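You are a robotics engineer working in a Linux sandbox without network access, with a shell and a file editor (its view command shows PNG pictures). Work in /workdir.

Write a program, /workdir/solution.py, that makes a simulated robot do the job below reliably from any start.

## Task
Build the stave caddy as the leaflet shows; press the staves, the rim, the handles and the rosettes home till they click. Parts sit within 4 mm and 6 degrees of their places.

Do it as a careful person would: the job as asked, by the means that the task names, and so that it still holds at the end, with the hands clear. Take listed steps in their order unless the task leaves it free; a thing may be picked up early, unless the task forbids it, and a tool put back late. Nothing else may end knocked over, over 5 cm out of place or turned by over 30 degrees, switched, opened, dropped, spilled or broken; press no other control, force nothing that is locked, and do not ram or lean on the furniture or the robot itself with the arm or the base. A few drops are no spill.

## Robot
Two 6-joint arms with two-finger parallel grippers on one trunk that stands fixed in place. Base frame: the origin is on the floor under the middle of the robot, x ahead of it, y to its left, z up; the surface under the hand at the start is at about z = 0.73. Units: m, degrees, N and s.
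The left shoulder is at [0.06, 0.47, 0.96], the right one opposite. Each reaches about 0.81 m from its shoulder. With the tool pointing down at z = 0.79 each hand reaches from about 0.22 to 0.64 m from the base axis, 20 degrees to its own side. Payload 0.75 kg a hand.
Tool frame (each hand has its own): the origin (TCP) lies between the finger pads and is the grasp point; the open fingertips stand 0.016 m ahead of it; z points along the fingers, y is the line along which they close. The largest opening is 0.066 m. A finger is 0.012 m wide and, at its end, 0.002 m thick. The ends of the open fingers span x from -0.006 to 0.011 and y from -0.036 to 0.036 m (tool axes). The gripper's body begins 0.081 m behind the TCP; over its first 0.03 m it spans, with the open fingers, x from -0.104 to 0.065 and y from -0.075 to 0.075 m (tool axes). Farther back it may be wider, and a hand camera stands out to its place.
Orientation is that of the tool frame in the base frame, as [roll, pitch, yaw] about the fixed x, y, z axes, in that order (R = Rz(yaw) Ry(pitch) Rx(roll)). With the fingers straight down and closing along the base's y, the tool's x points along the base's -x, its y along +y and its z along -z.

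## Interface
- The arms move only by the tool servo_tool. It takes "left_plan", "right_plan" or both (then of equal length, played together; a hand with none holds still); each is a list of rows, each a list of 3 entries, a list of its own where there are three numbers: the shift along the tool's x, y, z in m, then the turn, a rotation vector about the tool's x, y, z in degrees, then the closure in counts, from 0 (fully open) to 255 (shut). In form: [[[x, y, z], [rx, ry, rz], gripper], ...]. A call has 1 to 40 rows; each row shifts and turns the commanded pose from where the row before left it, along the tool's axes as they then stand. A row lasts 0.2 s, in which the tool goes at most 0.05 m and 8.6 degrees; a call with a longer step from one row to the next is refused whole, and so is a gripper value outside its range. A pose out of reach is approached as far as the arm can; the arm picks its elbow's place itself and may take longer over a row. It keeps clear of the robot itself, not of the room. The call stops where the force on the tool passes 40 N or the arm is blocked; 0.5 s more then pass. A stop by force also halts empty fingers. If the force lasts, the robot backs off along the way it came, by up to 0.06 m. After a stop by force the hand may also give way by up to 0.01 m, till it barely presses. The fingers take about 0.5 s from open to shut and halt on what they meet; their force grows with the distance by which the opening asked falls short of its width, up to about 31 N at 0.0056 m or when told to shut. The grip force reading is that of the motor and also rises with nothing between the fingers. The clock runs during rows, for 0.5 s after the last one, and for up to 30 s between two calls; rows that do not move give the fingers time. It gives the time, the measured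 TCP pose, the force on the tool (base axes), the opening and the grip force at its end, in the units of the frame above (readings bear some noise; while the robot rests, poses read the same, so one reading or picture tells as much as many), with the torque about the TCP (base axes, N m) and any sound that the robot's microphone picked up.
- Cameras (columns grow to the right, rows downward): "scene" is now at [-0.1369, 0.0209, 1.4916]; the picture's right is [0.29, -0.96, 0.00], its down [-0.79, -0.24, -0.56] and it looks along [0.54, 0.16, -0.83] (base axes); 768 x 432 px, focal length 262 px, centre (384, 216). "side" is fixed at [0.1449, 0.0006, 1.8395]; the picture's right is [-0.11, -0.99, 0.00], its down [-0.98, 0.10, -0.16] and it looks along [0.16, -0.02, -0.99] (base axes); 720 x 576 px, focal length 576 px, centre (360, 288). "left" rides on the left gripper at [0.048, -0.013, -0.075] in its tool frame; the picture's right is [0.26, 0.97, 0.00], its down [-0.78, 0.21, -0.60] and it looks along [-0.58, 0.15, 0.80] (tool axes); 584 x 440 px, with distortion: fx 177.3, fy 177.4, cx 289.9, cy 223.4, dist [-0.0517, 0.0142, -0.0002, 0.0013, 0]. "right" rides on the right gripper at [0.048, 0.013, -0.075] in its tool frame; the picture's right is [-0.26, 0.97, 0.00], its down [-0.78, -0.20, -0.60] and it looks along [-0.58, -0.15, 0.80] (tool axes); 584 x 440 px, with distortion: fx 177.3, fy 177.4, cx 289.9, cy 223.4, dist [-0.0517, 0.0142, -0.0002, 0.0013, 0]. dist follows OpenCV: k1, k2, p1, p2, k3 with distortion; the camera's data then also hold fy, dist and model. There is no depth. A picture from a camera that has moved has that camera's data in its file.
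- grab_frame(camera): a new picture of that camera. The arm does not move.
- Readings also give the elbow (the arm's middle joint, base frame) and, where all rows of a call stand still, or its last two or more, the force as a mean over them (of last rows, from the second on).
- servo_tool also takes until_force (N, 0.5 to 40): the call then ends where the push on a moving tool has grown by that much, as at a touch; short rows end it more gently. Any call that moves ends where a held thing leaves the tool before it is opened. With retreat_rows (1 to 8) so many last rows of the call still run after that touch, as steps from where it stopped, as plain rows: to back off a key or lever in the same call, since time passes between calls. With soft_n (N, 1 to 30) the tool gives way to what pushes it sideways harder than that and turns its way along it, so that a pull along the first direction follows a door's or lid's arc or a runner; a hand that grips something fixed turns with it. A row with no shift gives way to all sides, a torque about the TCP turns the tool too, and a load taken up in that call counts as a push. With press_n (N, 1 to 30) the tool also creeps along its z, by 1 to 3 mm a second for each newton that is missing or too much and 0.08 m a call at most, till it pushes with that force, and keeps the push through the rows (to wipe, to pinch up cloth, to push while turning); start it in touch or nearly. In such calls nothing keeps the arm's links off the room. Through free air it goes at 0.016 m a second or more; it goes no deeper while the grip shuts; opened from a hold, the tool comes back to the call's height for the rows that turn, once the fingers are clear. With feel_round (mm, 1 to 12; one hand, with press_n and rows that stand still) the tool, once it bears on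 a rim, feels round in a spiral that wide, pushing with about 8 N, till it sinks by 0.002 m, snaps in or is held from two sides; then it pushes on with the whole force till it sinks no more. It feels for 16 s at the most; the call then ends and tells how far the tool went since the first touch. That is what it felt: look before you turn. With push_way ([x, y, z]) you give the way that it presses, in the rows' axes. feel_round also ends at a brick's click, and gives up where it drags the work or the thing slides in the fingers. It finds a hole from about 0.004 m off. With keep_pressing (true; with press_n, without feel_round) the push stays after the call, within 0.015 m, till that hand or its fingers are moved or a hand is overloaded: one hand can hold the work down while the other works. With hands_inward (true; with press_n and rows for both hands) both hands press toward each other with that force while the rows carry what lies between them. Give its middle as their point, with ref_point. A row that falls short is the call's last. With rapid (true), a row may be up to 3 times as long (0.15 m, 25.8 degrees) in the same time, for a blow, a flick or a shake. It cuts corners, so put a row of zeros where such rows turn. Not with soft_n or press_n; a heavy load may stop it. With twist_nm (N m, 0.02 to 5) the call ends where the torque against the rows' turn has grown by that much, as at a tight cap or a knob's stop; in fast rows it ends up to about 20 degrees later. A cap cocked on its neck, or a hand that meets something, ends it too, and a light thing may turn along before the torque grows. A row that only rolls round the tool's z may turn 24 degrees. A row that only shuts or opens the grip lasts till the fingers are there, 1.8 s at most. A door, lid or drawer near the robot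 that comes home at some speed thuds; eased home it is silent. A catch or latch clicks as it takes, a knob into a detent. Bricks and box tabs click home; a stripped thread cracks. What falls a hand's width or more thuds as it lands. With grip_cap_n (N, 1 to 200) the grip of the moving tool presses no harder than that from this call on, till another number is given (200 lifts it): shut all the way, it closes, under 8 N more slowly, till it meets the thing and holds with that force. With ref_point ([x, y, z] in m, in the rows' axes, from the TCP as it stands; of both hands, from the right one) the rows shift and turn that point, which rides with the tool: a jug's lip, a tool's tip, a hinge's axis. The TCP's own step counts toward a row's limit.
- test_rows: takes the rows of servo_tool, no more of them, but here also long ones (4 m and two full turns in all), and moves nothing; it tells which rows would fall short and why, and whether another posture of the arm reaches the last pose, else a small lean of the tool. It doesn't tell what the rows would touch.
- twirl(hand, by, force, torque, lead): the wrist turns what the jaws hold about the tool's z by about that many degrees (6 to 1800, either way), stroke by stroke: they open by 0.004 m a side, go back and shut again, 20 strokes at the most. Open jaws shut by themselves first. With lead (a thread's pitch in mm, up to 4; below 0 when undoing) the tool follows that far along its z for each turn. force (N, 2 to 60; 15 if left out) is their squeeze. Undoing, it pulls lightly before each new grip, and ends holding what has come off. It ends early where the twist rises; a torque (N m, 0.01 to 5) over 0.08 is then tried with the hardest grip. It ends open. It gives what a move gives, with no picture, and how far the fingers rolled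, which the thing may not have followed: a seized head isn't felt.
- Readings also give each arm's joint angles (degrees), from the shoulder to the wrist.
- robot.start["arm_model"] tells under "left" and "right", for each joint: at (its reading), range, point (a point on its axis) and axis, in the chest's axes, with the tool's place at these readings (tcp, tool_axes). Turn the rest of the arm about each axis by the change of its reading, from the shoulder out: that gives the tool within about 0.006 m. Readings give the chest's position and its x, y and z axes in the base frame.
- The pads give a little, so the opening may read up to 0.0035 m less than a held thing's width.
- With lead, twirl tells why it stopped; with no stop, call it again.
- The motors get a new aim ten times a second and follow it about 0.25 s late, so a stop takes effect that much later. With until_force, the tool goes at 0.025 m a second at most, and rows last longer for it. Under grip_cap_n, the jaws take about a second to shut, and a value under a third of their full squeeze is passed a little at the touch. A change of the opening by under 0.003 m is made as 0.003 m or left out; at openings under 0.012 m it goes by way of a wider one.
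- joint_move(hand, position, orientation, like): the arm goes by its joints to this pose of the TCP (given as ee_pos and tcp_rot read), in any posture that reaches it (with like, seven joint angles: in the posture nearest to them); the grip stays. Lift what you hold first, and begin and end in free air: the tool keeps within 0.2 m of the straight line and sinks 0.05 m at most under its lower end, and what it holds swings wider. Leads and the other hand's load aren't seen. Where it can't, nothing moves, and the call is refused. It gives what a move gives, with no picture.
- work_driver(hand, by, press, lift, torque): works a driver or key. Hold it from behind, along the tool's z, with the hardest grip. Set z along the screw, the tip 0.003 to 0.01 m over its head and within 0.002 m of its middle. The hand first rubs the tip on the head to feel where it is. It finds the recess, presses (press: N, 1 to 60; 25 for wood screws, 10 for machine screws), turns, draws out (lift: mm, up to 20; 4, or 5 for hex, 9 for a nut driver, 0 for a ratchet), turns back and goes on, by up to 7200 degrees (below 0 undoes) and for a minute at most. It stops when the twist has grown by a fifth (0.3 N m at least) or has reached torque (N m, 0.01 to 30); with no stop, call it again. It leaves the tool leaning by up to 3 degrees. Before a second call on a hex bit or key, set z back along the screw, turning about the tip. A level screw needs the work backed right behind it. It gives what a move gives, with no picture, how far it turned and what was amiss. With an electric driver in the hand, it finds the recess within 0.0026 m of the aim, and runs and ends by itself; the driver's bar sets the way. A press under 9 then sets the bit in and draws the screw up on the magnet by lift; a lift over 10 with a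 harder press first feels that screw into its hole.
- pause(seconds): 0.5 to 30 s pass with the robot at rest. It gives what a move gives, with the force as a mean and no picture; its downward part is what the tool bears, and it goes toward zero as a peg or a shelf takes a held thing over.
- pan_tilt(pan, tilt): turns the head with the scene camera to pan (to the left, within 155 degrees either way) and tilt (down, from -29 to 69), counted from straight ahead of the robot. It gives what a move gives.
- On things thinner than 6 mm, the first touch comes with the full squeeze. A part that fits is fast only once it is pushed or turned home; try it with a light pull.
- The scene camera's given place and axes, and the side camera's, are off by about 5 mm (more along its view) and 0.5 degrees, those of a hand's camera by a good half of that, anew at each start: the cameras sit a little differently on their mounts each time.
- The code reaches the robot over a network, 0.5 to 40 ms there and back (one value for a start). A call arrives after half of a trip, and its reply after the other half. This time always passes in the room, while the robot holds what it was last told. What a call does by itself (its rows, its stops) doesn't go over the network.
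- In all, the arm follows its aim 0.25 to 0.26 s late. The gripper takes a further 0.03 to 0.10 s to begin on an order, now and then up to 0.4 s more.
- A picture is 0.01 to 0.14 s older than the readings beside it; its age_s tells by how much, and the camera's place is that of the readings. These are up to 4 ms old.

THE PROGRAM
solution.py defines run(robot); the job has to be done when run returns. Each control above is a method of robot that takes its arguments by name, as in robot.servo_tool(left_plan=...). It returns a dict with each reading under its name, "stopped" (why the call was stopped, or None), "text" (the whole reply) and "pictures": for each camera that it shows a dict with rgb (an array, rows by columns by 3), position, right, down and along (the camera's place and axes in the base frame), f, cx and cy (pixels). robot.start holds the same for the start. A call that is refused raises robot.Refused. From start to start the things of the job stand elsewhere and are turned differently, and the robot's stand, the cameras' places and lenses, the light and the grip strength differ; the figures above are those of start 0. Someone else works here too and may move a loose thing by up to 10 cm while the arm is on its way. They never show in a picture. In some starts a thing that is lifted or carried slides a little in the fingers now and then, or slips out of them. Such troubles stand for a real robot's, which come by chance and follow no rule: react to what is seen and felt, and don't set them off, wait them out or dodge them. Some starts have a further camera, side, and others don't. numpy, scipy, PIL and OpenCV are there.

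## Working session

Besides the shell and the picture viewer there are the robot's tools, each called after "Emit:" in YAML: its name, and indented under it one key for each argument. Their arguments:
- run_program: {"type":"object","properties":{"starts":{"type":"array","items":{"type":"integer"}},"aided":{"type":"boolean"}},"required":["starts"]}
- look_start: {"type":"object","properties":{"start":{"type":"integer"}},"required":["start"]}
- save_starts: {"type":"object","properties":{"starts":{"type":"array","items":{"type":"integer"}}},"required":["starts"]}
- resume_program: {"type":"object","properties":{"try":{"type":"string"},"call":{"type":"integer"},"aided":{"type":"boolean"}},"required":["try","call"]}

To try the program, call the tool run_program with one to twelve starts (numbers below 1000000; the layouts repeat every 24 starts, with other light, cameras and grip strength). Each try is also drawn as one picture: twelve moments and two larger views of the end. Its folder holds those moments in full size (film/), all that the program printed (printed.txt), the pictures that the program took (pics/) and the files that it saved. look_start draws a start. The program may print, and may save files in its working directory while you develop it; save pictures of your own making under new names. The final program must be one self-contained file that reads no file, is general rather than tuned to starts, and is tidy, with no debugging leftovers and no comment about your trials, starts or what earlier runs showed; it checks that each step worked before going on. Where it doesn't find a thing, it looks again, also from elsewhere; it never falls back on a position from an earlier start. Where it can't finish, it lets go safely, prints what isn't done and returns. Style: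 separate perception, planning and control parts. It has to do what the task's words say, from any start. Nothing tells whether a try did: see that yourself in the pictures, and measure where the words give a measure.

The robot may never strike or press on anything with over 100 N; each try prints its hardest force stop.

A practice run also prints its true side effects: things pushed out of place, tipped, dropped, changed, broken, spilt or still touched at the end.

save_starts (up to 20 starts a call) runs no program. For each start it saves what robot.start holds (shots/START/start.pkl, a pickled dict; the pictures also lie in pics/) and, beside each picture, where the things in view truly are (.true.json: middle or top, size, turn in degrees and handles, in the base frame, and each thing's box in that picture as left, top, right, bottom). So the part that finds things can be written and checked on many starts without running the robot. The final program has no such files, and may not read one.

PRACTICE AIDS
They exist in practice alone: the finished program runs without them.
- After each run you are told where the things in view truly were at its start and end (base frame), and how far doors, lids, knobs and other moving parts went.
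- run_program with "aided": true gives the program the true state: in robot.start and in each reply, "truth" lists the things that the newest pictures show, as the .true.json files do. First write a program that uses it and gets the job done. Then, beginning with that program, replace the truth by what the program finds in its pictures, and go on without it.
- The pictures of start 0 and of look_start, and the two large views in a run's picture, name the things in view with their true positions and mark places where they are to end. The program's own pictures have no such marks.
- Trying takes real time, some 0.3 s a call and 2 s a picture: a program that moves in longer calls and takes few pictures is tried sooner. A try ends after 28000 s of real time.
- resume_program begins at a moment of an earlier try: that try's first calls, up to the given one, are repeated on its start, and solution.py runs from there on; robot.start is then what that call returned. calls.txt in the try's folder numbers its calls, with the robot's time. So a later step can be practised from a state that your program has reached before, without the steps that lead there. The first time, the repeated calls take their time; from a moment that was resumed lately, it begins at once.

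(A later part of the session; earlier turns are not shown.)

```bash
cd /workdir/dev; cat src/00_head.py src/05_kit.py src/10_robot.py src/20_view.py
```

```text
"""Builds the stave caddy: pad, ten staves, four bands, rim, two handles and two rosettes.

Sections: geometry, kit and robot data, perception, control, planning, the job.
Lengths are in metres, angles in degrees, poses are 4 x 4 matrices in the base frame.
"""
import contextlib
import copy
import functools
import itertools

import cv2
import numpy as np
from scipy import ndimage
from scipy.spatial.transform import Rotation

MM = 0.001
UP = np.array([0.0, 0.0, 1.0])


def note(*words):
    pass


class Trouble(Exception):
    """A step has not worked out."""


# ======================================================================================
# Geometry
# ======================================================================================

def spin(axis, angle):
    """Rotation matrix about the x (0), y (1) or z (2) axis."""
    c, s = np.cos(np.radians(angle)), np.sin(np.radians(angle))
    i, j = (axis + 1) % 3, (axis + 2) % 3
    m = np.eye(3)
    m[i, i], m[i, j], m[j, i], m[j, j] = c, -s, s, c
    return m


def from_rotvec(vector):
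    return cv2.Rodrigues(np.radians(np.asarray(vector, float)))[0]


def to_rotvec(matrix):
    return Rotation.from_matrix(matrix).as_rotvec(degrees=True)


def turn_onto(a, b):
    """The shortest rotation that takes one direction to another."""
    axis = np.cross(a, b)
    return from_rotvec(unit(axis) * np.degrees(np.arctan2(np.linalg.norm(axis), np.dot(a, b))))


def pose(position=(0, 0, 0), rotation=np.eye(3)):
    m = np.eye(4)
    m[:3, :3], m[:3, 3] = rotation, position
    return m


def flat_pose(x, y, z, yaw):
    return pose((x, y, z), spin(2, yaw))


def inverse(m):
    return pose(-m[:3, :3].T @ m[:3, 3], m[:3, :3].T)


def apply(m, points):
    return np.asarray(points, float) @ m[:3, :3].T + m[:3, 3]


def shifted(m, shift):
    return pose(m[:3, 3] + shift, m[:3, :3])


def nudged(m, change):
    """The pose shifted (mm) along and turned about its own axes."""
    return m @ pose(np.asarray(change[:3]) * MM, from_rotvec(change[3:]))


def blend(a, b, share):
    turn = from_rotvec(share * to_rotvec(a[:3, :3].T @ b[:3, :3]))
    return pose(a[:3, 3] + share * (b[:3, 3] - a[:3, 3]), a[:3, :3] @ turn)


def gap(a, b):
    """Distance and angle between two poses."""
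    return np.linalg.norm(a[:3, 3] - b[:3, 3]), np.linalg.norm(to_rotvec(a[:3, :3].T @ b[:3, :3]))


def unit(v):
    v = np.asarray(v, float)
    return v / np.maximum(np.linalg.norm(v, axis=-1, keepdims=True), 1e-12)


def bearing(v):
    return np.degrees(np.arctan2(v[1], v[0]))


def heading(angle):
    return spin(2, angle)[:, 0]


def yaw_of(m):
    return bearing(m[:3, 0])


def tilt_of(m):
    return np.degrees(np.arccos(np.clip(m[2, 2], -1, 1)))


def wrap(angle, period=360.0):
    return (angle + period / 2) % period - period / 2


def hand_down(yaw, lean=0.0, lean_to=None):
    """Tool rotation with the camera facing along yaw and the fingers leaning towards lean_to."""
    across = heading((yaw if lean_to is None else lean_to) - 90)
    return from_rotvec(lean * across) @ spin(2, yaw) @ np.diag([-1.0, 1.0, -1.0])


# ======================================================================================
# The kit, as the leaflet shows it
# ======================================================================================

def rectangle(x, y, z=0.0):
    return np.array([(x, y, z), (-x, y, z), (-x, -y, z), (x, -y, z)], float) * MM


def cuboid(x, y, low, high, middle=(0, 0)):
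    return np.vstack([rectangle(x, y, low), rectangle(x, y, high)]) + np.array([*middle, 0]) * MM


def frame(x, y, inner_x, inner_y, height):
    """The corners of a frame's four bars."""
    return [bar for side in (-1, 1) for bar in (cuboid(x, (y - inner_y) / 2, 0, height, (0, side * (y + inner_y) / 2)),
                                                cuboid((x - inner_x) / 2, y, 0, height, (side * (x + inner_x) / 2, 0)))]


TABLE, TRAY = 0.730, 0.738
PLATFORM_EDGE, PLATFORM_FACE = 0.183, (0.776, 0.83)
BASE_HALF, BASE_TOP = (68 * MM, 52 * MM), 0.748
BASE_COLOUR = np.array([1.15, 1, 0.77])
STAVE_HOLES = np.vstack([rectangle(36, 38), rectangle(54, 18), rectangle(0, 38)[::2]])
HOLE_RADIUS, HOLE_DEPTH = 4.65 * MM, 12 * MM
PAD_HALF, PAD_THICKNESS, PAD_ROUNDING = (46 * MM, 29 * MM), 14 * MM, 2.5 * MM
PAD_BODY = cuboid(46, 29, 0, 13)
STAVE_LENGTH, STAVE_RADIUS, STAVE_END_RADIUS, STAVE_TAPER = 96 * MM, 4.5 * MM, 3 * MM, 3 * MM
STAVE_TOP = BASE_TOP - HOLE_DEPTH + STAVE_LENGTH
STAVE_BODY, STAVE_CORE = cuboid(7, 7, -2, 96), cuboid(4.7, 4.7, 12, 96)
# A lying stave's pose has its origin in the middle and its x along the axis; this turns it into a standing one's.
FROM_FOOT = pose((-STAVE_LENGTH / 2, 0, 0), spin(1, 90))
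STAVE_AXIS = np.outer(np.linspace(-0.5, 0.5, 7), (STAVE_LENGTH, 0, 0))
BANDS = ["black", "cream", "pink", "brown"]
BAND_HALF, BAND_CORNER, BAND_WALL, BAND_HEIGHT = (64 * MM, 48 * MM), 12 * MM, 7 * MM, 18 * MM
BAND_BODY = frame(68, 52, 60, 44, 18)
HANDLE_HOLES = rectangle(54, 34)
ROSETTE_HOLES = rectangle(18, 38)[1::2]
RIM_HOLES = np.vstack([STAVE_HOLES, HANDLE_HOLES, ROSETTE_HOLES])
RIM_THICKNESS, RIM_WINDOW = 12 * MM, (44.5 * MM, 29.5 * MM)
RIM_BODY = [bar - RIM_THICKNESS * UP for bar in frame(68, 52, 44, 29, 12)]
CADDY_BODY = cuboid(72, 56, -18, 100)
HANDLE_CORNERS = np.array([(39.8, 0, 3.3), (30.8, 0, 39), (-30.8, 0, 39), (-39.8, 0, 3.3)]) * MM
HANDLE_RADIUS, HANDLE_PEG, HANDLE_TOP = 4.2 * MM, 9 * MM, 43 * MM
HANDLE_BODY = np.vstack([rectangle(46, 6, -2), rectangle(36, 6, 45)])
HANDLE_BARS = [np.vstack([cuboid(5, 5, -5, 5) + HANDLE_CORNERS[end] for end in (k - 1, k)]) for k in range(4)]
HANDLE_SEATS = [flat_pose(x * MM, 0, 0, 90) for x in (54, -54)]
# A rosette's heights are counted from the end of its pin.
ROSETTE_RADIUS, ROSETTE_PIN, ROSETTE_FACE = 15 * MM, 10 * MM, 18 * MM
HEART_RADIUS, HEART_TOP = 7.1 * MM, 22 * MM
PETAL_RADIUS, PETAL_MIDDLE = 4.6 * MM, np.array([11, 0, 18.8]) * MM
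ROSETTE_BODY = cuboid(16, 16, 10, 23)
# Its petals, heart and collar as flattened balls: middle height, radius and half thickness.
ROSETTE_BALLS = np.array([(16, 14.5, 4), (19, 7, 3.2), (12.5, 7, 3)]) * MM
# How far it leans when it has tipped over onto its pin and its petals.
ROSETTE_TIPPED = 52

# The right tray's fixed racks, in the frame of the stave rack.
RACK_PLACES = np.array([(x, y, 0) for x in (-22.5, 22.5) for y in (100, 50, 0, -50, -100)]) * MM
HANDLE_RACK, ROSETTE_RACK = flat_pose(-0.103, 0.082, 0, 0), flat_pose(-0.114, -0.0675, 0, 0)
HANDLE_SLOTS = [HANDLE_RACK @ flat_pose(0, y * MM, 12 * MM, 0) for y in (28, -28)]
HANDLE_RACK_HALF = 46 * MM, 40 * MM
RACK_HEIGHT, RACK_HOLE_RADIUS, TRAY_MIDDLE = 14 * MM, 5.1 * MM, (-0.116, 0, 0)

# ======================================================================================
# Kinematics
# ======================================================================================

UPPER_ARM, FOREARM, HAND = np.array([0.06, 0.0, 0.3]), 0.3, 0.1995
FLANGE = np.array([[0.0, 0.0, 1.0], [0.0, 1.0, 0.0], [-1.0, 0.0, 0.0]])
JOINT_LOW = np.array([-150.0, -60.0, 30.0, -80.0, 8.0, -168.0])
JOINT_HIGH = np.array([150.0, 67.0, 160.0, 80.0, 120.0, 168.0])


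class Chain:
    """One arm's links, with the offsets of its joints and the mount of its camera."""

    def __init__(self, name):
        self.side = 1.0 if name == "right" else -1.0
        self.shoulder = np.array([0.06, -0.47 * self.side, 0.96])
        place = np.array([0.0483, 0.0128 * self.side, -0.0742])
        along = unit([-0.5768, -0.1528 * self.side, 0.8025])
        right = unit(np.cross(UP, along)) * -1.0
        self.nominal_mount = pose(place, np.column_stack([right, np.cross(along, right), along]))
        self.offsets = np.zeros(6)
        self.mount_error = np.zeros(6)

    def mount(self, error=None):
        """The camera's pose in the tool frame."""
        error = self.mount_error if error is None else error
        nominal = self.nominal_mount
        return pose(nominal[:3, 3] + error[:3] * MM, nominal[:3, :3] @ from_rotvec(error[3:]))

    def links(self, q):
        """Tool pose, and a point and the direction of each joint's axis."""
        s = self.side
        waist = spin(2, s * q[0])
        elbow = self.shoulder + waist @ spin(1, q[1]) @ UPPER_ARM
        fore = waist @ spin(1, q[1] + q[2] - 90)
        wrist = elbow + FOREARM * fore[:, 0]
        rolled = fore @ spin(0, s * q[3])
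        hand = rolled @ spin(1, q[4]) @ spin(0, s * q[5])
        points = np.array([self.shoulder, self.shoulder, elbow, elbow, wrist, wrist])
        axes = np.array([s * UP, waist[:, 1], waist[:, 1], s * fore[:, 0], rolled[:, 1], s * hand[:, 0]])
        return pose(wrist + HAND * hand[:, 0], hand @ FLANGE), points, axes

    def forward(self, q):
        return self.links(q)[0]

    def levers(self, q, point):
        """Speed of a point that rides with the tool, per radian of each joint (6 x 3)."""
        _, points, axes = self.links(q)
        return np.cross(axes, point - points)

    def solve(self, tool):
        """Joint angles for a tool pose, elbow up; a pose beyond the reach is drawn in towards the shoulder."""
        s = self.side
        w = tool[:3, 3] - HAND * tool[:3, 2] - self.shoulder
        upper = np.linalg.norm(UPPER_ARM)
        crank = np.degrees(np.arctan2(UPPER_ARM[0], UPPER_ARM[2]))
        span = np.clip(np.linalg.norm(w), 0.05, upper + FOREARM - 3 * MM)
        lift = np.degrees(np.arccos((upper ** 2 + span ** 2 - FOREARM ** 2) / (2 * upper * span)))
        bend = np.degrees(np.arccos((span ** 2 - upper ** 2 - FOREARM ** 2) / (2 * upper * FOREARM)))
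        q1 = np.degrees(np.arctan2(np.hypot(w[0], w[1]), w[2])) - lift - crank
        q2 = bend + crank
        m = (spin(2, bearing(w)) @ spin(1, q1 + q2 - 90)).T @ tool[:3, :3] @ FLANGE.T
        wrist = np.degrees([s * np.arctan2(m[1, 0], -m[2, 0]), np.arccos(np.clip(m[0, 0], -1, 1)),
                            s * np.arctan2(m[0, 1], m[0, 2])])
        return np.array([s * bearing(w), q1, q2, *wrist])

    def true_pose(self, q):
        """Where the tool truly is when the motors read q."""
        return self.forward(q + self.offsets)

    def joints_for(self, tool):
        """What the motors read when the tool truly is at this pose."""
        return self.solve(tool) - self.offsets

    def margin(self, tool):
        """Degrees between a pose and the nearest end of a joint's useful range."""
        q = self.joints_for(tool)
        return min((q - JOINT_LOW).min(), (JOINT_HIGH - q).min())


# ======================================================================================
# Perception: pictures
# ======================================================================================

class View:
    """A picture with its lens and the pose of its camera."""

    def __init__(self, picture, camera=None, joints=None, width=None):
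        self.rgb = np.asarray(picture["rgb"], np.float32)
        self.focal = np.array([picture["f"], picture.get("fy", picture["f"])], float)
        self.centre = np.array([picture["cx"], picture["cy"]], float)
        self.dist = np.array(picture.get("dist", np.zeros(5)), float)
        if camera is None:
            axes = np.column_stack([picture["right"], picture["down"], picture["along"]])
            camera = pose(picture["position"], Rotation.from_matrix(axes).as_matrix())
        self.camera, self.joints, self.width = camera, joints, width
        self.free = np.ones(self.rgb.shape[:2], np.float32)
        self.cache = {}

    @property
    def eye(self):
        return self.camera[:3, 3]

    def project(self, points, camera=None):
        camera = self.camera if camera is None else camera
        p = (np.asarray(points) - camera[:3, 3]) @ camera[:3, :3]
        depth = np.maximum(p[..., 2], 1e-4)
        x, y = p[..., 0] / depth, p[..., 1] / depth
        k1, k2, p1, p2, _ = self.dist
        r2 = np.minimum(x * x + y * y, 6.0)
        k = 1 + k1 * r2 + k2 * r2 * r2
        u = x * k + 2 * p1 * x * y + p2 * (r2 + 2 * x * x)
        v = y * k + p1 * (r2 + 2 * y * y) + 2 * p2 * x * y
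        return np.stack([u, v], -1) * self.focal + self.centre

    def rays(self, pixels):
        matrix = np.array([[self.focal[0], 0, self.centre[0]], [0, self.focal[1], self.centre[1]], [0, 0, 1]])
        pixels = np.asarray(pixels, float)
        flat = cv2.undistortPoints(pixels.reshape(-1, 1, 2), matrix, self.dist)[:, 0]
        rays = unit(np.column_stack([flat, np.ones(len(flat))])) @ self.camera[:3, :3].T
        return rays.reshape(pixels.shape[:-1] + (3,))

    def on_level(self, pixels, z):
        """The points at height z that these pixels show."""
        rays = self.rays(pixels)
        return self.eye + rays * ((z - self.eye[2]) / np.minimum(rays[..., 2], -1e-3))[..., None]

    def read(self, pixels, image=None):
        """Values of the picture, or of another layer of it, between the pixels; zero outside."""
        pixels = np.asarray(pixels)
        count = pixels.size // 2
        flat = np.zeros((-(-count // 1024) * 1024, 2), np.float32)
        flat[:count] = np.clip(pixels.reshape(-1, 2), -1e4, 1e4)
        image = self.rgb if image is None else image
        values = cv2.remap(image, flat.reshape(-1, 1024, 2), None, cv2.INTER_LINEAR)
        return values.reshape((-1,) + image.shape[2:])[:count].reshape(pixels.shape[:-1] + image.shape[2:])

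    def shows(self, points):
        """Which points lie in the picture and clear of the fingers."""
        return self.read(self.project(points), self.free) > 0.99

    def hide(self, corners, camera=None):
        """Marks what a convex body with these corners hides; its part behind the lens is cut off."""
        camera = self.camera if camera is None else camera
        depth = (corners - camera[:3, 3]) @ camera[:3, 2] - 2 * MM
        cuts = [corners[a] + (corners[b] - corners[a]) * depth[a] / (depth[a] - depth[b])
                for a in np.flatnonzero(depth > 0) for b in np.flatnonzero(depth <= 0)]
        if depth.max() > 0:
            pixels = self.project(np.vstack([corners[depth > 0], *cuts]), camera)
            cv2.fillConvexPoly(self.free, cv2.convexHull(np.round(pixels).astype(np.int32)), 0)

    def shrunk(self, factor):
        """A coarser copy of the view, in which the grain of a near thing no longer shows."""
        view = copy.copy(self)
        view.rgb, view.free = (cv2.resize(layer, None, fx=1 / factor, fy=1 / factor, interpolation=cv2.INTER_AREA)
                               for layer in (self.rgb, self.free))
        view.focal, view.centre, view.cache = self.focal / factor, (self.centre + 0.5) / factor - 0.5, {}
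        return view

    def riding_with(self, other):
        """A copy of the view for looking at what is held: nothing is hidden, and its camera is where the other's is."""
        view = copy.copy(self)
        view.free, view.camera = np.ones_like(self.free), other.camera
        return view

    def behind(self, bodies):
        """A copy of the view in which these convex bodies hide what lies behind them."""
        view = copy.copy(self)
        view.free = self.free.copy()
        for corners in bodies:
            view.hide(corners)
        return view


def gauss_newton(residuals, start, rounds=6, step=1e-3):
    """Least squares for small, well-scaled problems; a step that overshoots is shortened."""
    x = np.array(start, float)
    for _ in range(rounds):
        r = residuals(x)
        jacobian = np.column_stack([(residuals(x + step * e) - r) / step for e in np.eye(len(x))])
        change = np.linalg.lstsq(jacobian, -r, rcond=None)[0]
        change = min((share * change for share in (1, 0.6, 0.3)), key=lambda c: np.sum(residuals(x + c) ** 2))
        x += change
        if np.abs(change).max() < 2e-3:
            break
    return x


def soften(errors, scale):
    """Errors in units of scale, with the large ones made to count little."""
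    e = errors / scale
    return np.sign(e) * 2 * np.sqrt(np.log1p(e * e / 4))


# ======================================================================================
# Perception: the hand's own fingers
# ======================================================================================

# Outline edges of the finger on the tool's +y side, from its inner face (mm), the side on
# which the background lies, and the number of points to check on each.
FINGER_EDGES = [((9.36, 5.30, 9.38), (16.54, 20.48, -26.12), 1, 12),
                ((2.68, 0.08, 16.89), (-2.10, 0.08, 16.43), -1, 5),
                ((-5.12, 0.93, 7.83), (-23.49, 6.00, -43.57), -1, 14),
                ((-0.65, 2.73, -6.0), (-5.3, 3.95, -19.0), -1, 6)]
FINGER_HULLS = [[(7.5, 0, 18), (7.5, 3, 18), (-6, 0, 18), (-6, 3, 18), (18, 23, -28), (18, 4, -28),
                 (-30, 6, -58), (-30, 30, -58)],
                [(19, 4, -28), (19, 24, -28), (25, 6, -37), (25, 28, -37), (27, 6, -48), (27, 30, -48),
                 (-30, 6, -58), (-30, 45, -58), (25, 6, -68), (25, 45, -68)]]
MOUNT_SPREAD = np.array([3.0, 3.0, 3.0, 0.3, 0.3, 0.3])


def finger_outline(view, mount, shifts=np.zeros(3)):
    """Pixels on the outline of both fingers, and the normals that point to the background."""
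    pixels, normals = [], []
    for side in (-1, 1):
        for a, b, outward, count in FINGER_EDGES:
            points = (np.linspace(a, b, count) * MM + [0, view.width / 2, 0]) * [1, side, 1]
            u = view.project(points - shifts[..., None, :], mount)
            t = unit(np.gradient(u, axis=-2))
            pixels.append(u)
            normals.append(t[..., ::-1] * [1, -1] * outward * side)
    return np.concatenate(pixels, -2), np.concatenate(normals, -2)


def mask_fingers(view, mount):
    """Marks what the fingers and the gripper's body hide."""
    for side, hull in itertools.product((-1, 1), FINGER_HULLS):
        view.hide((np.array(hull) * MM + [0, view.width / 2, 0]) * [1, side, 1], mount)
    view.free[345:] = 0
    view.free = cv2.erode(view.free, np.ones((3, 3), np.uint8))


def mask_platform(view):
    """Marks what the robot's platform hides, which stands out over the table."""
    rows, columns = view.free.shape
    pixels = np.dstack(np.meshgrid(np.arange(1.5, columns, 4), np.arange(1.5, rows, 4)))
    clear = np.min([view.on_level(pixels, min(z, view.eye[2]))[..., 0] for z in PLATFORM_FACE], 0) > PLATFORM_EDGE + 0.011
    view.free *= cv2.resize(np.float32(clear), (columns, rows), interpolation=cv2.INTER_NEAREST)


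def sight_fingers(chain, views):
    """The mount error that the open fingers show, and their measured outline."""
    view, light = views[0], np.mean([v.rgb.max(2) for v in views], axis=0)
    shifts = np.array(list(itertools.product(range(-12, 13), repeat=3)), float)
    u, n = finger_outline(view, chain.nominal_mount, shifts * MM)
    outside = np.minimum(view.read(u + 1.5 * n, light), view.read(u + 5 * n, light))
    scores, fits = np.clip(outside - view.read(u - 1.5 * n, light), -60, 120).sum(1), []

    def residuals(error):
        return np.r_[finger_errors(chain, outline, error, reach / 4), error / MOUNT_SPREAD]

    for _ in range(6):
        error = np.r_[shifts[scores.argmax()], 0, 0, 0]
        scores[np.linalg.norm(shifts - error[:3], axis=1) < 4] = -np.inf
        for reach in (3, 2, 1, 1):
            outline = trace_fingers(view, chain.mount(error), light, reach)
            error = gauss_newton(residuals, error, 3)
        fits.append((np.sum(residuals(error) ** 2) + 5 * np.sum(outline[2] < 0.2), error, outline))
    note("fingers", [round(f[0]) for f in fits])
    return min(fits, key=lambda fit: fit[0])[1:]


def trace_fingers(view, mount, light, reach):
    """The dark-to-light edges next to the expected outline, and a weight for each."""
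    u, n = finger_outline(view, mount)
    steps = np.arange(-reach - 2, reach + 2.01, 0.25)
    profiles = view.read(u[:, None] + n[:, None] * steps[:, None], light)
    first = (profiles[:, 12:-4] - profiles[:, 4:-12]).argmax(1)
    windows = np.array([p[k:k + 17] for p, k in zip(profiles, first)])
    low, high = windows[:, :2].mean(1), windows[:, -2:].mean(1)
    share = np.clip((high[:, None] - windows) / np.maximum(high - low, 1)[:, None], 0, 1)
    edge = u + n * (steps[first] + 0.25 * (share.sum(1) - 0.5))[:, None]
    return view, edge, np.clip((high - low - 25) / 40, 0, 1)


def finger_errors(chain, outline, mount_error, scale=0.25):
    view, edge, weight = outline
    u, n = finger_outline(view, chain.mount(mount_error))
    return soften(((edge - u) * n).sum(1), scale) * weight
```

```bash
cd /workdir/dev; cat src/30_holes.py src/35_calib.py src/40_edges.py src/41_table.py src/42_staves.py
```

```text
# ======================================================================================
# Perception: drilled plates and the arms' calibration
# ======================================================================================

def dark_spots(view):
    """Column, row and area of each dark, oval spot on a light ground."""
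    if "spots" in view.cache:
        return view.cache["spots"]
    grey = view.rgb.mean(2)
    ground = cv2.morphologyEx(grey, cv2.MORPH_CLOSE, cv2.getStructuringElement(cv2.MORPH_ELLIPSE, (25, 25)))
    ratio = view.cache["ratio"] = grey / np.maximum(ground, 1)
    _, labels, boxes, _ = cv2.connectedComponentsWithStats(((ratio < 0.65) & (ground > 60)).astype(np.uint8))
    spots = []
    for label, (x, y, w, h, area) in enumerate(boxes):
        if not 5 < area < 500 or min(x, y, grey.shape[1] - x - w, grey.shape[0] - y - h) < 3:
            continue
        window = np.s_[y - 2:y + h + 2, x - 2:x + w + 2]
        near = cv2.dilate((labels[window] == label).astype(np.uint8), np.ones((3, 3)))
        m = cv2.moments(np.clip((0.85 - ratio[window]) / 0.4, 0, 1) * near)
        oval = 4 * np.pi * np.sqrt(max(m["mu20"] * m["mu02"] - m["mu11"] ** 2, 1e-9)) / m["m00"]
        if m["m00"] > 0.75 * oval and view.free[window][near > 0].min() > 0:
            spots.append((x - 2 + m["m10"] / m["m00"], y - 2 + m["m01"] / m["m00"], m["m00"]))
    view.cache["spots"] = np.array(spots).reshape(-1, 3)
    return view.cache["spots"]


def spots_on_level(view, z):
    """The dark spots as pixels, as points at height z, and their diameters there."""
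    spots = dark_spots(view)
    if len(spots) == 0:
        return np.zeros((0, 2)), np.zeros((0, 3)), np.zeros(0)
    points, across, down = (view.on_level(spots[:, :2] + d, z) for d in ((0, 0), (1, 0), (0, 1)))
    sizes = np.sqrt(4 / np.pi * spots[:, 2] * np.abs(np.cross(across - points, down - points)[:, 2]))
    near = np.linalg.norm(points - view.eye, axis=1) < 0.6
    return spots[near, :2], points[near], sizes[near]


class Sighting:
    """Holes of a plate in one picture, and the plate's pose that follows from them."""

    def __init__(self, view, holes, pixels, plate):
        self.view, self.holes, self.pixels = view, holes, pixels
        self.plate = nudged(plate, gauss_newton(lambda d: self.errors(nudged(plate, d)).ravel(), np.zeros(6)))
        self.from_camera = inverse(view.camera) @ self.plate
        self.miss = np.sqrt(np.mean(self.errors(self.plate) ** 2))

    def errors(self, plate, camera=None):
        return self.view.project(apply(plate, self.holes), camera) - self.pixels


def pattern_guesses(points, pattern, slack):
    """Placements of a flat pattern on points, the best first: which of its holes lie on which point."""
    p, m = points[:, 0] + 1j * points[:, 1], pattern[:, 0] + 1j * pattern[:, 1]
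    i, j = np.nonzero(~np.eye(len(p), dtype=bool))
    guesses = []
    for a, b in itertools.combinations(range(len(m)), 2):
        scale = (p[j] - p[i]) / (m[b] - m[a])
        fits = np.abs(np.abs(scale) - 1) < slack
        if abs(m[b] - m[a]) < 0.07 or not fits.any():
            continue
        placed = p[i[fits], None] + scale[fits, None] * (m - m[a])
        distances = np.abs(placed[..., None] - p)
        scores = np.clip(1 - (distances.min(2) / 0.012) ** 2, 0, 1).sum(1)
        for k in np.argsort(-scores)[:3]:
            origin = placed[k, 0] - scale[fits][k] * m[0]
            guesses.append((scores[k], origin, np.degrees(np.angle(scale[fits][k])), distances[k]))
    guesses.sort(key=lambda g: -g[0])
    return [g[1:] for g in guesses if g[0] > 4.5]


def sight_plates(view, z, least=8):
    """The plates at about height z that show their stave holes, by kind: "base" and "rim"."""
    pixels, points, diameters = spots_on_level(view, z)
    fitting = (diameters > 5 * MM) & (diameters < 14 * MM)
    pixels, points = pixels[fitting], points[fitting]
    plates = {}
    if len(points) < least:
        return plates
    for origin, yaw, distances in pattern_guesses(points, STAVE_HOLES, 0.25)[:60]:
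        plate, limit = flat_pose(origin.real, origin.imag, z, yaw), 0.009
        if any(np.linalg.norm((s.plate - plate)[:2, 3]) < 0.07 for s in plates.values()):
            continue
        for _ in range(3):
            found = distances.min(1) < limit
            if found.sum() < 5:
                break
            sighting = Sighting(view, STAVE_HOLES[found], pixels[distances.argmin(1)[found]], plate)
            plate, limit = sighting.plate, 1.5
            distances = np.linalg.norm(view.project(apply(plate, STAVE_HOLES))[:, None] - pixels, axis=2)
        else:
            if found.sum() >= least and sighting.miss < 0.35 and tilt_of(plate) < 15:
                small_holes = apply(plate, RIM_HOLES[10:])
                dark = view.read(view.project(small_holes), view.cache["ratio"])[view.shows(small_holes)] < 0.75
                plates.setdefault("rim" if dark.sum() > 0.6 * len(dark) else "base", sighting)
    return plates


def levelled(plate, z):
    return flat_pose(plate[0, 3], plate[1, 3], z, yaw_of(plate))


def turned_like(plate, other):
    """A plate looks the same after half a turn: of its two poses, the one nearer to the other."""
    return plate if abs(wrap(yaw_of(plate) - yaw_of(other))) < 90 else plate @ flat_pose(0, 0, 0, 180)


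OFFSET_SPREAD = np.array([1.0, 1.0, 1.5, 4.0, 4.0, 4.0])


def calibrate(records, outlines):
    """Sets the joint offsets and camera mounts that make the sighted plates lie flat and keep still.

    A record holds a chain, a plate's name, its height and a sighting; outlines are those of each
    chain's fingers. A plate that was moved between two sightings only loses that one tie.
    Returns the plate's pose for each sighting.
    """
    chains = list(outlines)
    heights = np.array([z for _, _, z, _ in records])
    names = [name for _, name, _, _ in records]
    ties = [(i, names.index(name, i + 1)) for i, name in enumerate(names) if name in names[i + 1:]]

    def plates(x):
        own = dict(zip(chains, x.reshape(-1, 12)))
        mounts = {chain: chain.mount(own[chain][6:]) for chain in chains}
        return np.array([chain.forward(s.view.joints + own[chain][:6]) @ mounts[chain] @ s.from_camera
                         for chain, _, _, s in records])

    def residuals(x, slack):
        p = plates(x)
        parts = [soften(p[:, 2, 3] - heights, 0.5 * MM * slack), soften(p[:, :2, 2].ravel(), 0.004 * slack)]
        for i, j in ties:
            turn = wrap(yaw_of(p[i]) - yaw_of(p[j]), 180)
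            parts.append(soften(np.r_[(p[i, :2, 3] - p[j, :2, 3]) / MM, 2 * turn], 0.5 * slack))
        for chain, own in zip(chains, x.reshape(-1, 12)):
            parts += [own[:6] / OFFSET_SPREAD, own[6:] / MOUNT_SPREAD, finger_errors(chain, outlines[chain], own[6:])]
        return np.concatenate(parts)

    x = np.concatenate([np.r_[chain.offsets, chain.mount_error] for chain in chains])
    for slack in (12, 4, 1):
        x = gauss_newton(lambda x: residuals(x, slack), x, rounds=3)
    for chain, own in zip(chains, x.reshape(-1, 12)):
        chain.offsets, chain.mount_error = own[:6], own[6:]
    return plates(x)


def colour_gains(sightings):
    """The gains that take the cast of camera and light out of the bare base's wood, where that is not overexposed."""
    face = np.array(list(itertools.product(range(-40, 41, 4), range(-26, 27, 4), [0]))) * MM
    tints = [BASE_COLOUR] * 50
    for sighting in sightings:
        view, points = sighting.view, apply(sighting.plate, face)
        colours = view.read(view.project(points))
        tints += list((colours / np.maximum(colours[:, 1:2], 1))[view.shows(points) & (colours.max(1) < 248)])
    return np.float32(np.clip(BASE_COLOUR / np.median(tints, 0), 0.88, 1.12))


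# ======================================================================================
# Perception: outlines
# ======================================================================================

def edge_strength(view, points, tangents):
    """How clearly an edge runs through each point along its tangent (-1 to 1), and whether it shows."""
    if "edges" not in view.cache:
        fine = cv2.resize(np.log(view.rgb + 25), None, fx=2, fy=2, interpolation=cv2.INTER_CUBIC)
        fine = cv2.GaussianBlur(fine, (0, 0), 0.9)
        gx, gy = cv2.Sobel(fine, cv2.CV_32F, 1, 0) / 4, cv2.Sobel(fine, cv2.CV_32F, 0, 1) / 4
        view.cache["edges"] = np.dstack([(gx * gx).mean(2), (gx * gy).mean(2), (gy * gy).mean(2)])
    pixels = view.project(points)
    tx, ty = np.moveaxis(unit(view.project(points + tangents * MM) - pixels), -1, 0)
    xx, xy, yy = np.moveaxis(view.read(2 * pixels + 0.5, view.cache["edges"]), -1, 0)
    along = np.sqrt(np.maximum(xx * tx * tx + 2 * xy * tx * ty + yy * ty * ty, 0))
    across = np.sqrt(np.maximum(xx + yy - along * along, 0))
    shown = view.read(pixels, view.free) > 0.99
    return shown * (across - along) / (across + 0.06), shown


def cord_edges(view, centres, tangents, radius, flat=None):
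    """Edge strengths on both sides of a round cord, or of one drawn out by the vector flat."""
    side = unit(np.cross(tangents, centres - view.eye))
    offset = radius * side
    if flat is not None:
        offset = offset + np.sign((side * flat).sum(-1, keepdims=True)) * flat
    return edge_strength(view, np.stack([centres + offset, centres - offset]), tangents)


def rod_score(views, feet, tops, count=8):
    """How clearly the views show both sides of staves that run from these feet to these tops."""
    shares = np.linspace(0, 1, count)[:, None]
    centres = feet[..., None, :] + shares * (tops - feet)[..., None, :]
    total, weight = 0.0, 0.0
    for view in views:
        strength, shown = cord_edges(view, centres, unit(tops - feet)[..., None, :], STAVE_RADIUS)
        sides = strength.sum(-1)
        total = total + 0.5 * sides.mean(0) + 0.5 * sides.min(0)
        weight = weight + shown.sum(-1).mean(0)
    return total / np.maximum(weight, 0.7 * count)


def standing_score(views, places, low, high):
    """rod_score for upright staves, between two heights."""
    flat = np.asarray(places)[..., :3] * [1, 1, 0]
    return rod_score(views, flat + low * UP, flat + high * UP)


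def climb(score, start, steps, rounds=5):
    """Searches ever finer grids about the best parameters so far; returns them and their score."""
    best, steps = np.array(start, float), np.array(steps, float)
    reach = range(-2, 3) if len(best) <= 3 else range(-1, 2)
    grid = np.array(list(itertools.product(reach, repeat=len(best))))
    for _ in range(rounds):
        trials = best + grid * steps
        scores = score(trials)
        best, steps = trials[scores.argmax()], steps * (0.5 if len(best) <= 3 else 0.7)
    return best, scores.max()


def laid_out(trials, points, shift=True):
    """A model's points (or, without shift, its directions) for each trial of x, y and yaw."""
    turned = (points[:, 0] + 1j * points[:, 1]) * np.exp(1j * np.radians(trials[:, 2:3]))
    if shift:
        turned = turned + trials[:, :1] + 1j * trials[:, 1:2]
    return np.stack([turned.real, turned.imag, np.broadcast_to(points[:, 2], turned.shape)], -1)


class Chart:
    """A grid on a level plane, for looking at the table from straight above."""

    def __init__(self, middle, half, z, cell):
        self.cell = cell
        steps = np.arange(-round(half / cell), round(half / cell) + 1) * cell
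        self.points = np.stack(np.broadcast_arrays(middle[0] + steps[None, :], middle[1] + steps[:, None], z), -1)

    def of(self, view, layer=None):
        return view.read(view.project(self.points), layer)

    def stencil(self, paint, half, yaw):
        """A small chart of a model, turned by yaw; paint gives its value at a model's x and y."""
        steps = np.arange(-round(half / self.cell), round(half / self.cell) + 1) * self.cell
        local = (steps[None, :] + 1j * steps[:, None]) * np.exp(-1j * np.radians(yaw))
        return paint(local.real, local.imag).astype(np.float32)

    def matches(self, layer, paint, half, yaws, count, apart):
        """The best places (x, y, yaw, score) of a stencil on a layer, no two closer than apart."""
        layer = layer.astype(np.float32)
        maps = np.array([cv2.filter2D(layer, -1, self.stencil(paint, half, yaw), borderType=cv2.BORDER_CONSTANT)
                         for yaw in yaws])
        best, which, found = maps.max(0), maps.argmax(0), []
        for _ in range(count):
            cell = np.unravel_index(best.argmax(), best.shape)
            found.append((*self.points[cell][:2], yaws[which[cell]], best[cell]))
            best[np.linalg.norm(self.points - self.points[cell], axis=2) < apart] = -np.inf
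        return found


def box_distance(x, y, half_x, half_y, radius=0.0):
    """Distance beyond the outline of a rectangle with rounded corners; negative inside."""
    dx, dy = np.abs(x) - half_x + radius, np.abs(y) - half_y + radius
    return np.hypot(np.maximum(dx, 0), np.maximum(dy, 0)) + np.minimum(np.maximum(dx, dy), 0) - radius


def trace(view, points, tangents, image, reach):
    """The edges next to an outline: their pixels, normals and weights; NaN weighs what is hidden."""
    pixels = view.project(points)
    normals = unit(view.project(points + tangents * MM) - pixels)[:, ::-1] * [1, -1]
    steps = np.arange(-reach - 1.25, reach + 1.26, 0.25)
    profiles = view.read(pixels[:, None] + normals[:, None] * steps[:, None], image).reshape(len(points), len(steps), -1)
    slopes, steps = np.sqrt(np.mean((profiles[:, 8:] - profiles[:, :-8]) ** 2, axis=2)), steps[4:-4]
    peaks = (slopes[:, 1:-1] >= slopes[:, :-2]) & (slopes[:, 1:-1] >= slopes[:, 2:])
    ranks = peaks * slopes[:, 1:-1] * np.exp(-(steps[1:-1] / reach) ** 2)
    best, rows = ranks.argmax(1) + 1, np.arange(len(points))
    before, top, after = (slopes[rows, best + k] for k in (-1, 0, 1))
    offsets = steps[best] + 0.125 * np.clip((after - before) / np.maximum(2 * top - before - after, 1e-6), -1, 1)
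    weights = (ranks.max(1) > 0) * np.clip((top - 5) / 15, 0, 1)
    shown = view.read(pixels, view.free) > 0.99
    return pixels + normals * offsets[:, None], normals, np.where(shown, weights, np.nan)


def fit_outline(views, outline, spread, start=None, layer=None, reaches=(3.0, 2.0, 1.5)):
    """Fits a model to the edges in some views.

    outline(parameters, eye) gives the model's points and tangents; each parameter is expected
    within its spread of zero. Returns the parameters, and for each view and point how well an
    edge bears it out (0 to 1; NaN where it is hidden).
    """
    spread = np.array(spread, float)
    x = np.zeros(len(spread)) if start is None else start / spread
    images = [view.rgb if layer is None else layer(view) for view in views]

    def misses(x):
        return np.array([((view.project(outline(x * spread, view.eye)[0]) - edge) * normal).sum(1)
                         for view, (edge, normal, _) in zip(views, traces)])

    for reach in reaches:
        traces = [trace(view, *outline(x * spread, view.eye), image, reach) for view, image in zip(views, images)]
        weights = np.array([t[2] for t in traces])
        x = gauss_newton(lambda x: np.r_[(soften(misses(x), 0.15 * reach) * np.nan_to_num(weights)).ravel(),
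                                         soften(x, 1.0)], x, 3)
    return x * spread, weights * (np.abs(misses(x)) < 0.8)


def support(marks, least=0.3):
    """The share of an outline's visible points that edges bear out; less if too few are visible."""
    return np.nansum(marks) / max(np.isfinite(marks).sum(), least * np.size(marks))


def circles(centres, radius, count=10):
    """Points and tangents of level circles."""
    angles = 2 * np.pi * np.arange(count) / count
    out = np.column_stack([np.cos(angles), np.sin(angles), np.zeros(count)])
    points = np.reshape(centres, (-1, 1, 3)) + radius * out
    return points.reshape(-1, 3), np.tile(np.cross(UP, out), (len(points), 1))


def box_sides(half_x, half_y, inset, count):
    """Points along a rectangle's four sides, short of its corners, and their outward normals."""
    points, normals = [], []
    for angle, (out, along) in zip((0, 90, 180, 270), itertools.cycle([(half_x, half_y), (half_y, half_x)])):
        points += [out * heading(angle) + s * heading(angle + 90) for s in np.linspace(inset - along, along - inset, count)]
        normals += [heading(angle)] * count
    return np.array(points), np.array(normals)


ANY_LEVEL = (10, 10, 10, 10)


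def moved(place, change):
    """A level pose shifted along the base's x and y (mm), turned and, with a fourth number, raised."""
    shift = np.array([change[0], change[1], sum(change[3:])]) * MM
    return flat_pose(*place[:3, 3] + shift, yaw_of(place) + change[2])


def fit_load(view, tool, load, outline, reaches=(3, 2, 1.5)):
    """The pose in the tool frame of a part that may have slid or swung in the fingers, and its support.

    outline(pose, eye) gives the part's points and tangents.
    """
    def moved_outline(change, eye):
        return outline(nudged(tool, change) @ load, eye)

    trials = np.array([(x, 0, z, 0, swing, 0) for x in range(-8, 9, 2) for z in range(-4, 11, 2) for swing in range(-16, 17, 2)])
    points, tangents = np.swapaxes([moved_outline(trial, view.eye) for trial in trials], 0, 1)
    starts = [np.zeros(6), trials[edge_strength(view, points, tangents)[0].mean(1).argmax()]]
    fits = [fit_outline([view], moved_outline, (3, 1, 3, 3, 5, 2), start, reaches=reaches) for start in starts]
    change, marks = max(fits, key=lambda fit: support(fit[1]))
    note("load", change, [support(f[1]) for f in fits])
    return nudged(np.eye(4), change) @ load, support(marks)


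# ======================================================================================
# Perception: the table
# ======================================================================================

def sight_room(views, base):
    """Points of the table about the base, and how far each is from the nearest edge that most views show of anything else."""
    chart, slopes = Chart((0.42, base[1, 3]), 0.27, TABLE, 2 * MM), []
    for view in views:
        smooth = cv2.GaussianBlur(np.log(chart.of(view) + 25), (0, 0), 1.0)
        slope = np.hypot(cv2.Sobel(smooth, cv2.CV_32F, 1, 0), cv2.Sobel(smooth, cv2.CV_32F, 0, 1)).max(2) / 8
        shown = ndimage.binary_erosion(view.shows(chart.points), iterations=4)
        slopes.append(np.ma.array(cv2.dilate(slope, np.ones((3, 3))), mask=~shown))
    beyond = box_distance(*np.moveaxis(apply(inverse(base), chart.points), -1, 0)[:2], *BASE_HALF)
    edges = np.ma.median(np.ma.array(slopes), 0).filled(0) > np.select([beyond > 0.032, beyond > 0.018], [0.04, 0.07], np.inf)
    labels, _ = ndimage.label(edges, np.ones((3, 3)))
    edges &= np.bincount(labels.ravel())[labels] > 250
    return chart.points, ndimage.distance_transform_edt(~edges) * chart.cell


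# ======================================================================================
# Perception: the parts
# ======================================================================================

RACKED = (TRAY + RACK_HEIGHT + 4 * MM, TRAY + STAVE_LENGTH - STAVE_TAPER)


def find_rack(views, middle):
    """The pose of the stave rack, by its two rows of staves, and how clearly each stave shows."""
    chart = Chart(middle, 0.24, 0.0, 1.6 * MM)
    layer = np.concatenate([standing_score(views, rows, *RACKED) for rows in np.array_split(chart.points, 6)])
    layer = cv2.dilate(layer.astype(np.float32), np.ones((3, 3)))

    def paint(x, y):
        return (np.hypot(x[..., None] - RACK_PLACES[:, 0], y[..., None] - RACK_PLACES[:, 1]) < 1.6 * MM).any(-1)

    def score(trials):
        return standing_score(views, laid_out(trials, RACK_PLACES), *RACKED).mean(1)

    guesses = chart.matches(layer, paint, 0.11, np.arange(-45, 45.1, 1.5), 4, 0.006)
    best = max((climb(score, guess[:3], (MM, MM, 0.6), 4) for guess in guesses), key=lambda fit: fit[1])[0]
    rack = flat_pose(*best[:2], TRAY, best[2])
    return rack, standing_score(views, apply(rack, RACK_PLACES), *RACKED)


def stave_outline(eye, feet, tops, bare, with_foot=False):
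    """Points and tangents of staves as seen from the eye: the sides, from the share bare of their
    length up, then the top face and, if wanted, the near half of the foot."""
    feet, tops = np.asarray(feet)[..., None, :], np.asarray(tops)[..., None, :]
    axis = unit(tops - feet)
    side = unit(np.cross(axis, tops - eye))
    front = np.cross(axis, side)
    centres = feet + np.linspace(bare, 0.95, 6)[:, None] * (tops - feet)
    points = [centres + STAVE_RADIUS * side, centres - STAVE_RADIUS * side]
    tangents = [np.broadcast_to(axis, centres.shape)] * 2
    arcs = [(tops, STAVE_END_RADIUS, np.arange(0, 360, 36))]
    if with_foot:
        arcs.append((feet + STAVE_TAPER * axis, STAVE_RADIUS, np.linspace(-50, 50, 8)))
    for centre, radius, angles in arcs:
        cos, sin = np.cos(np.radians(angles))[:, None], np.sin(np.radians(angles))[:, None]
        points.append(centre + radius * (cos * front + sin * side))
        tangents.append(cos * side - sin * front)
    return np.concatenate(points, -2), np.concatenate(tangents, -2)


def fit_stave(views, ends, grid, spread, bare, with_foot=False):
    """The foot and the top of a stave whose ends(parameters) are nearly known, and the fit's support."""
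    def outline(parameters, eye):
        return stave_outline(eye, *ends(parameters), bare, with_foot)

    trials = np.array(list(itertools.product(*grid)), float)
    scores = np.mean([edge_strength(view, *outline(trials, view.eye))[0].mean(1) for view in views], 0)
    scores -= 0.01 * (soften(trials / spread, 1) ** 2).sum(1)
    parameters, marks = fit_outline(views, outline, spread, trials[scores.argmax()], reaches=(2.0, 1.5))
    return *ends(parameters), support(marks)


def sight_loose_stave(views, foot):
    """Foot, top and support of a stave that stands in the hole with this foot, and may lean."""
    def ends(shift):
        lean = shift @ np.eye(3)[:2] * MM
        return foot + 0 * lean, foot + STAVE_LENGTH * unit(lean + STAVE_LENGTH * UP)

    return fit_stave(views, ends, [np.arange(-24, 24.1, 0.75)] * 2, (10, 10), 0.2)


def sight_held_stave(views, tool, stave):
    """The pose of the stave in the fingers, which may have swung in them or slid, and its support."""
    foot, top = apply(stave, [(0, 0, 0), STAVE_LENGTH * UP])
    across = tool[:3, 1]
    along = unit(np.cross(across, UP))

    def ends(p):
        upper = top + p[..., 2:] @ np.array([along, across]) * MM
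        lower = foot + p[..., :2] @ np.array([along, across]) * MM
        return upper + STAVE_LENGTH * unit(lower - upper), upper

    views = [view.riding_with(views[-1]) for view in views]
    grid = [np.arange(-26, 26.1, 1), np.arange(-4, 4.1, 1), np.arange(-9, 9.1, 1), [0]]
    foot, top, backing = fit_stave(views, ends, grid, (6, 1.5, 2, 0.5), 0.06, with_foot=True)
    return pose(foot, turn_onto(stave[:3, 2], top - foot) @ stave[:3, :3]), backing
```

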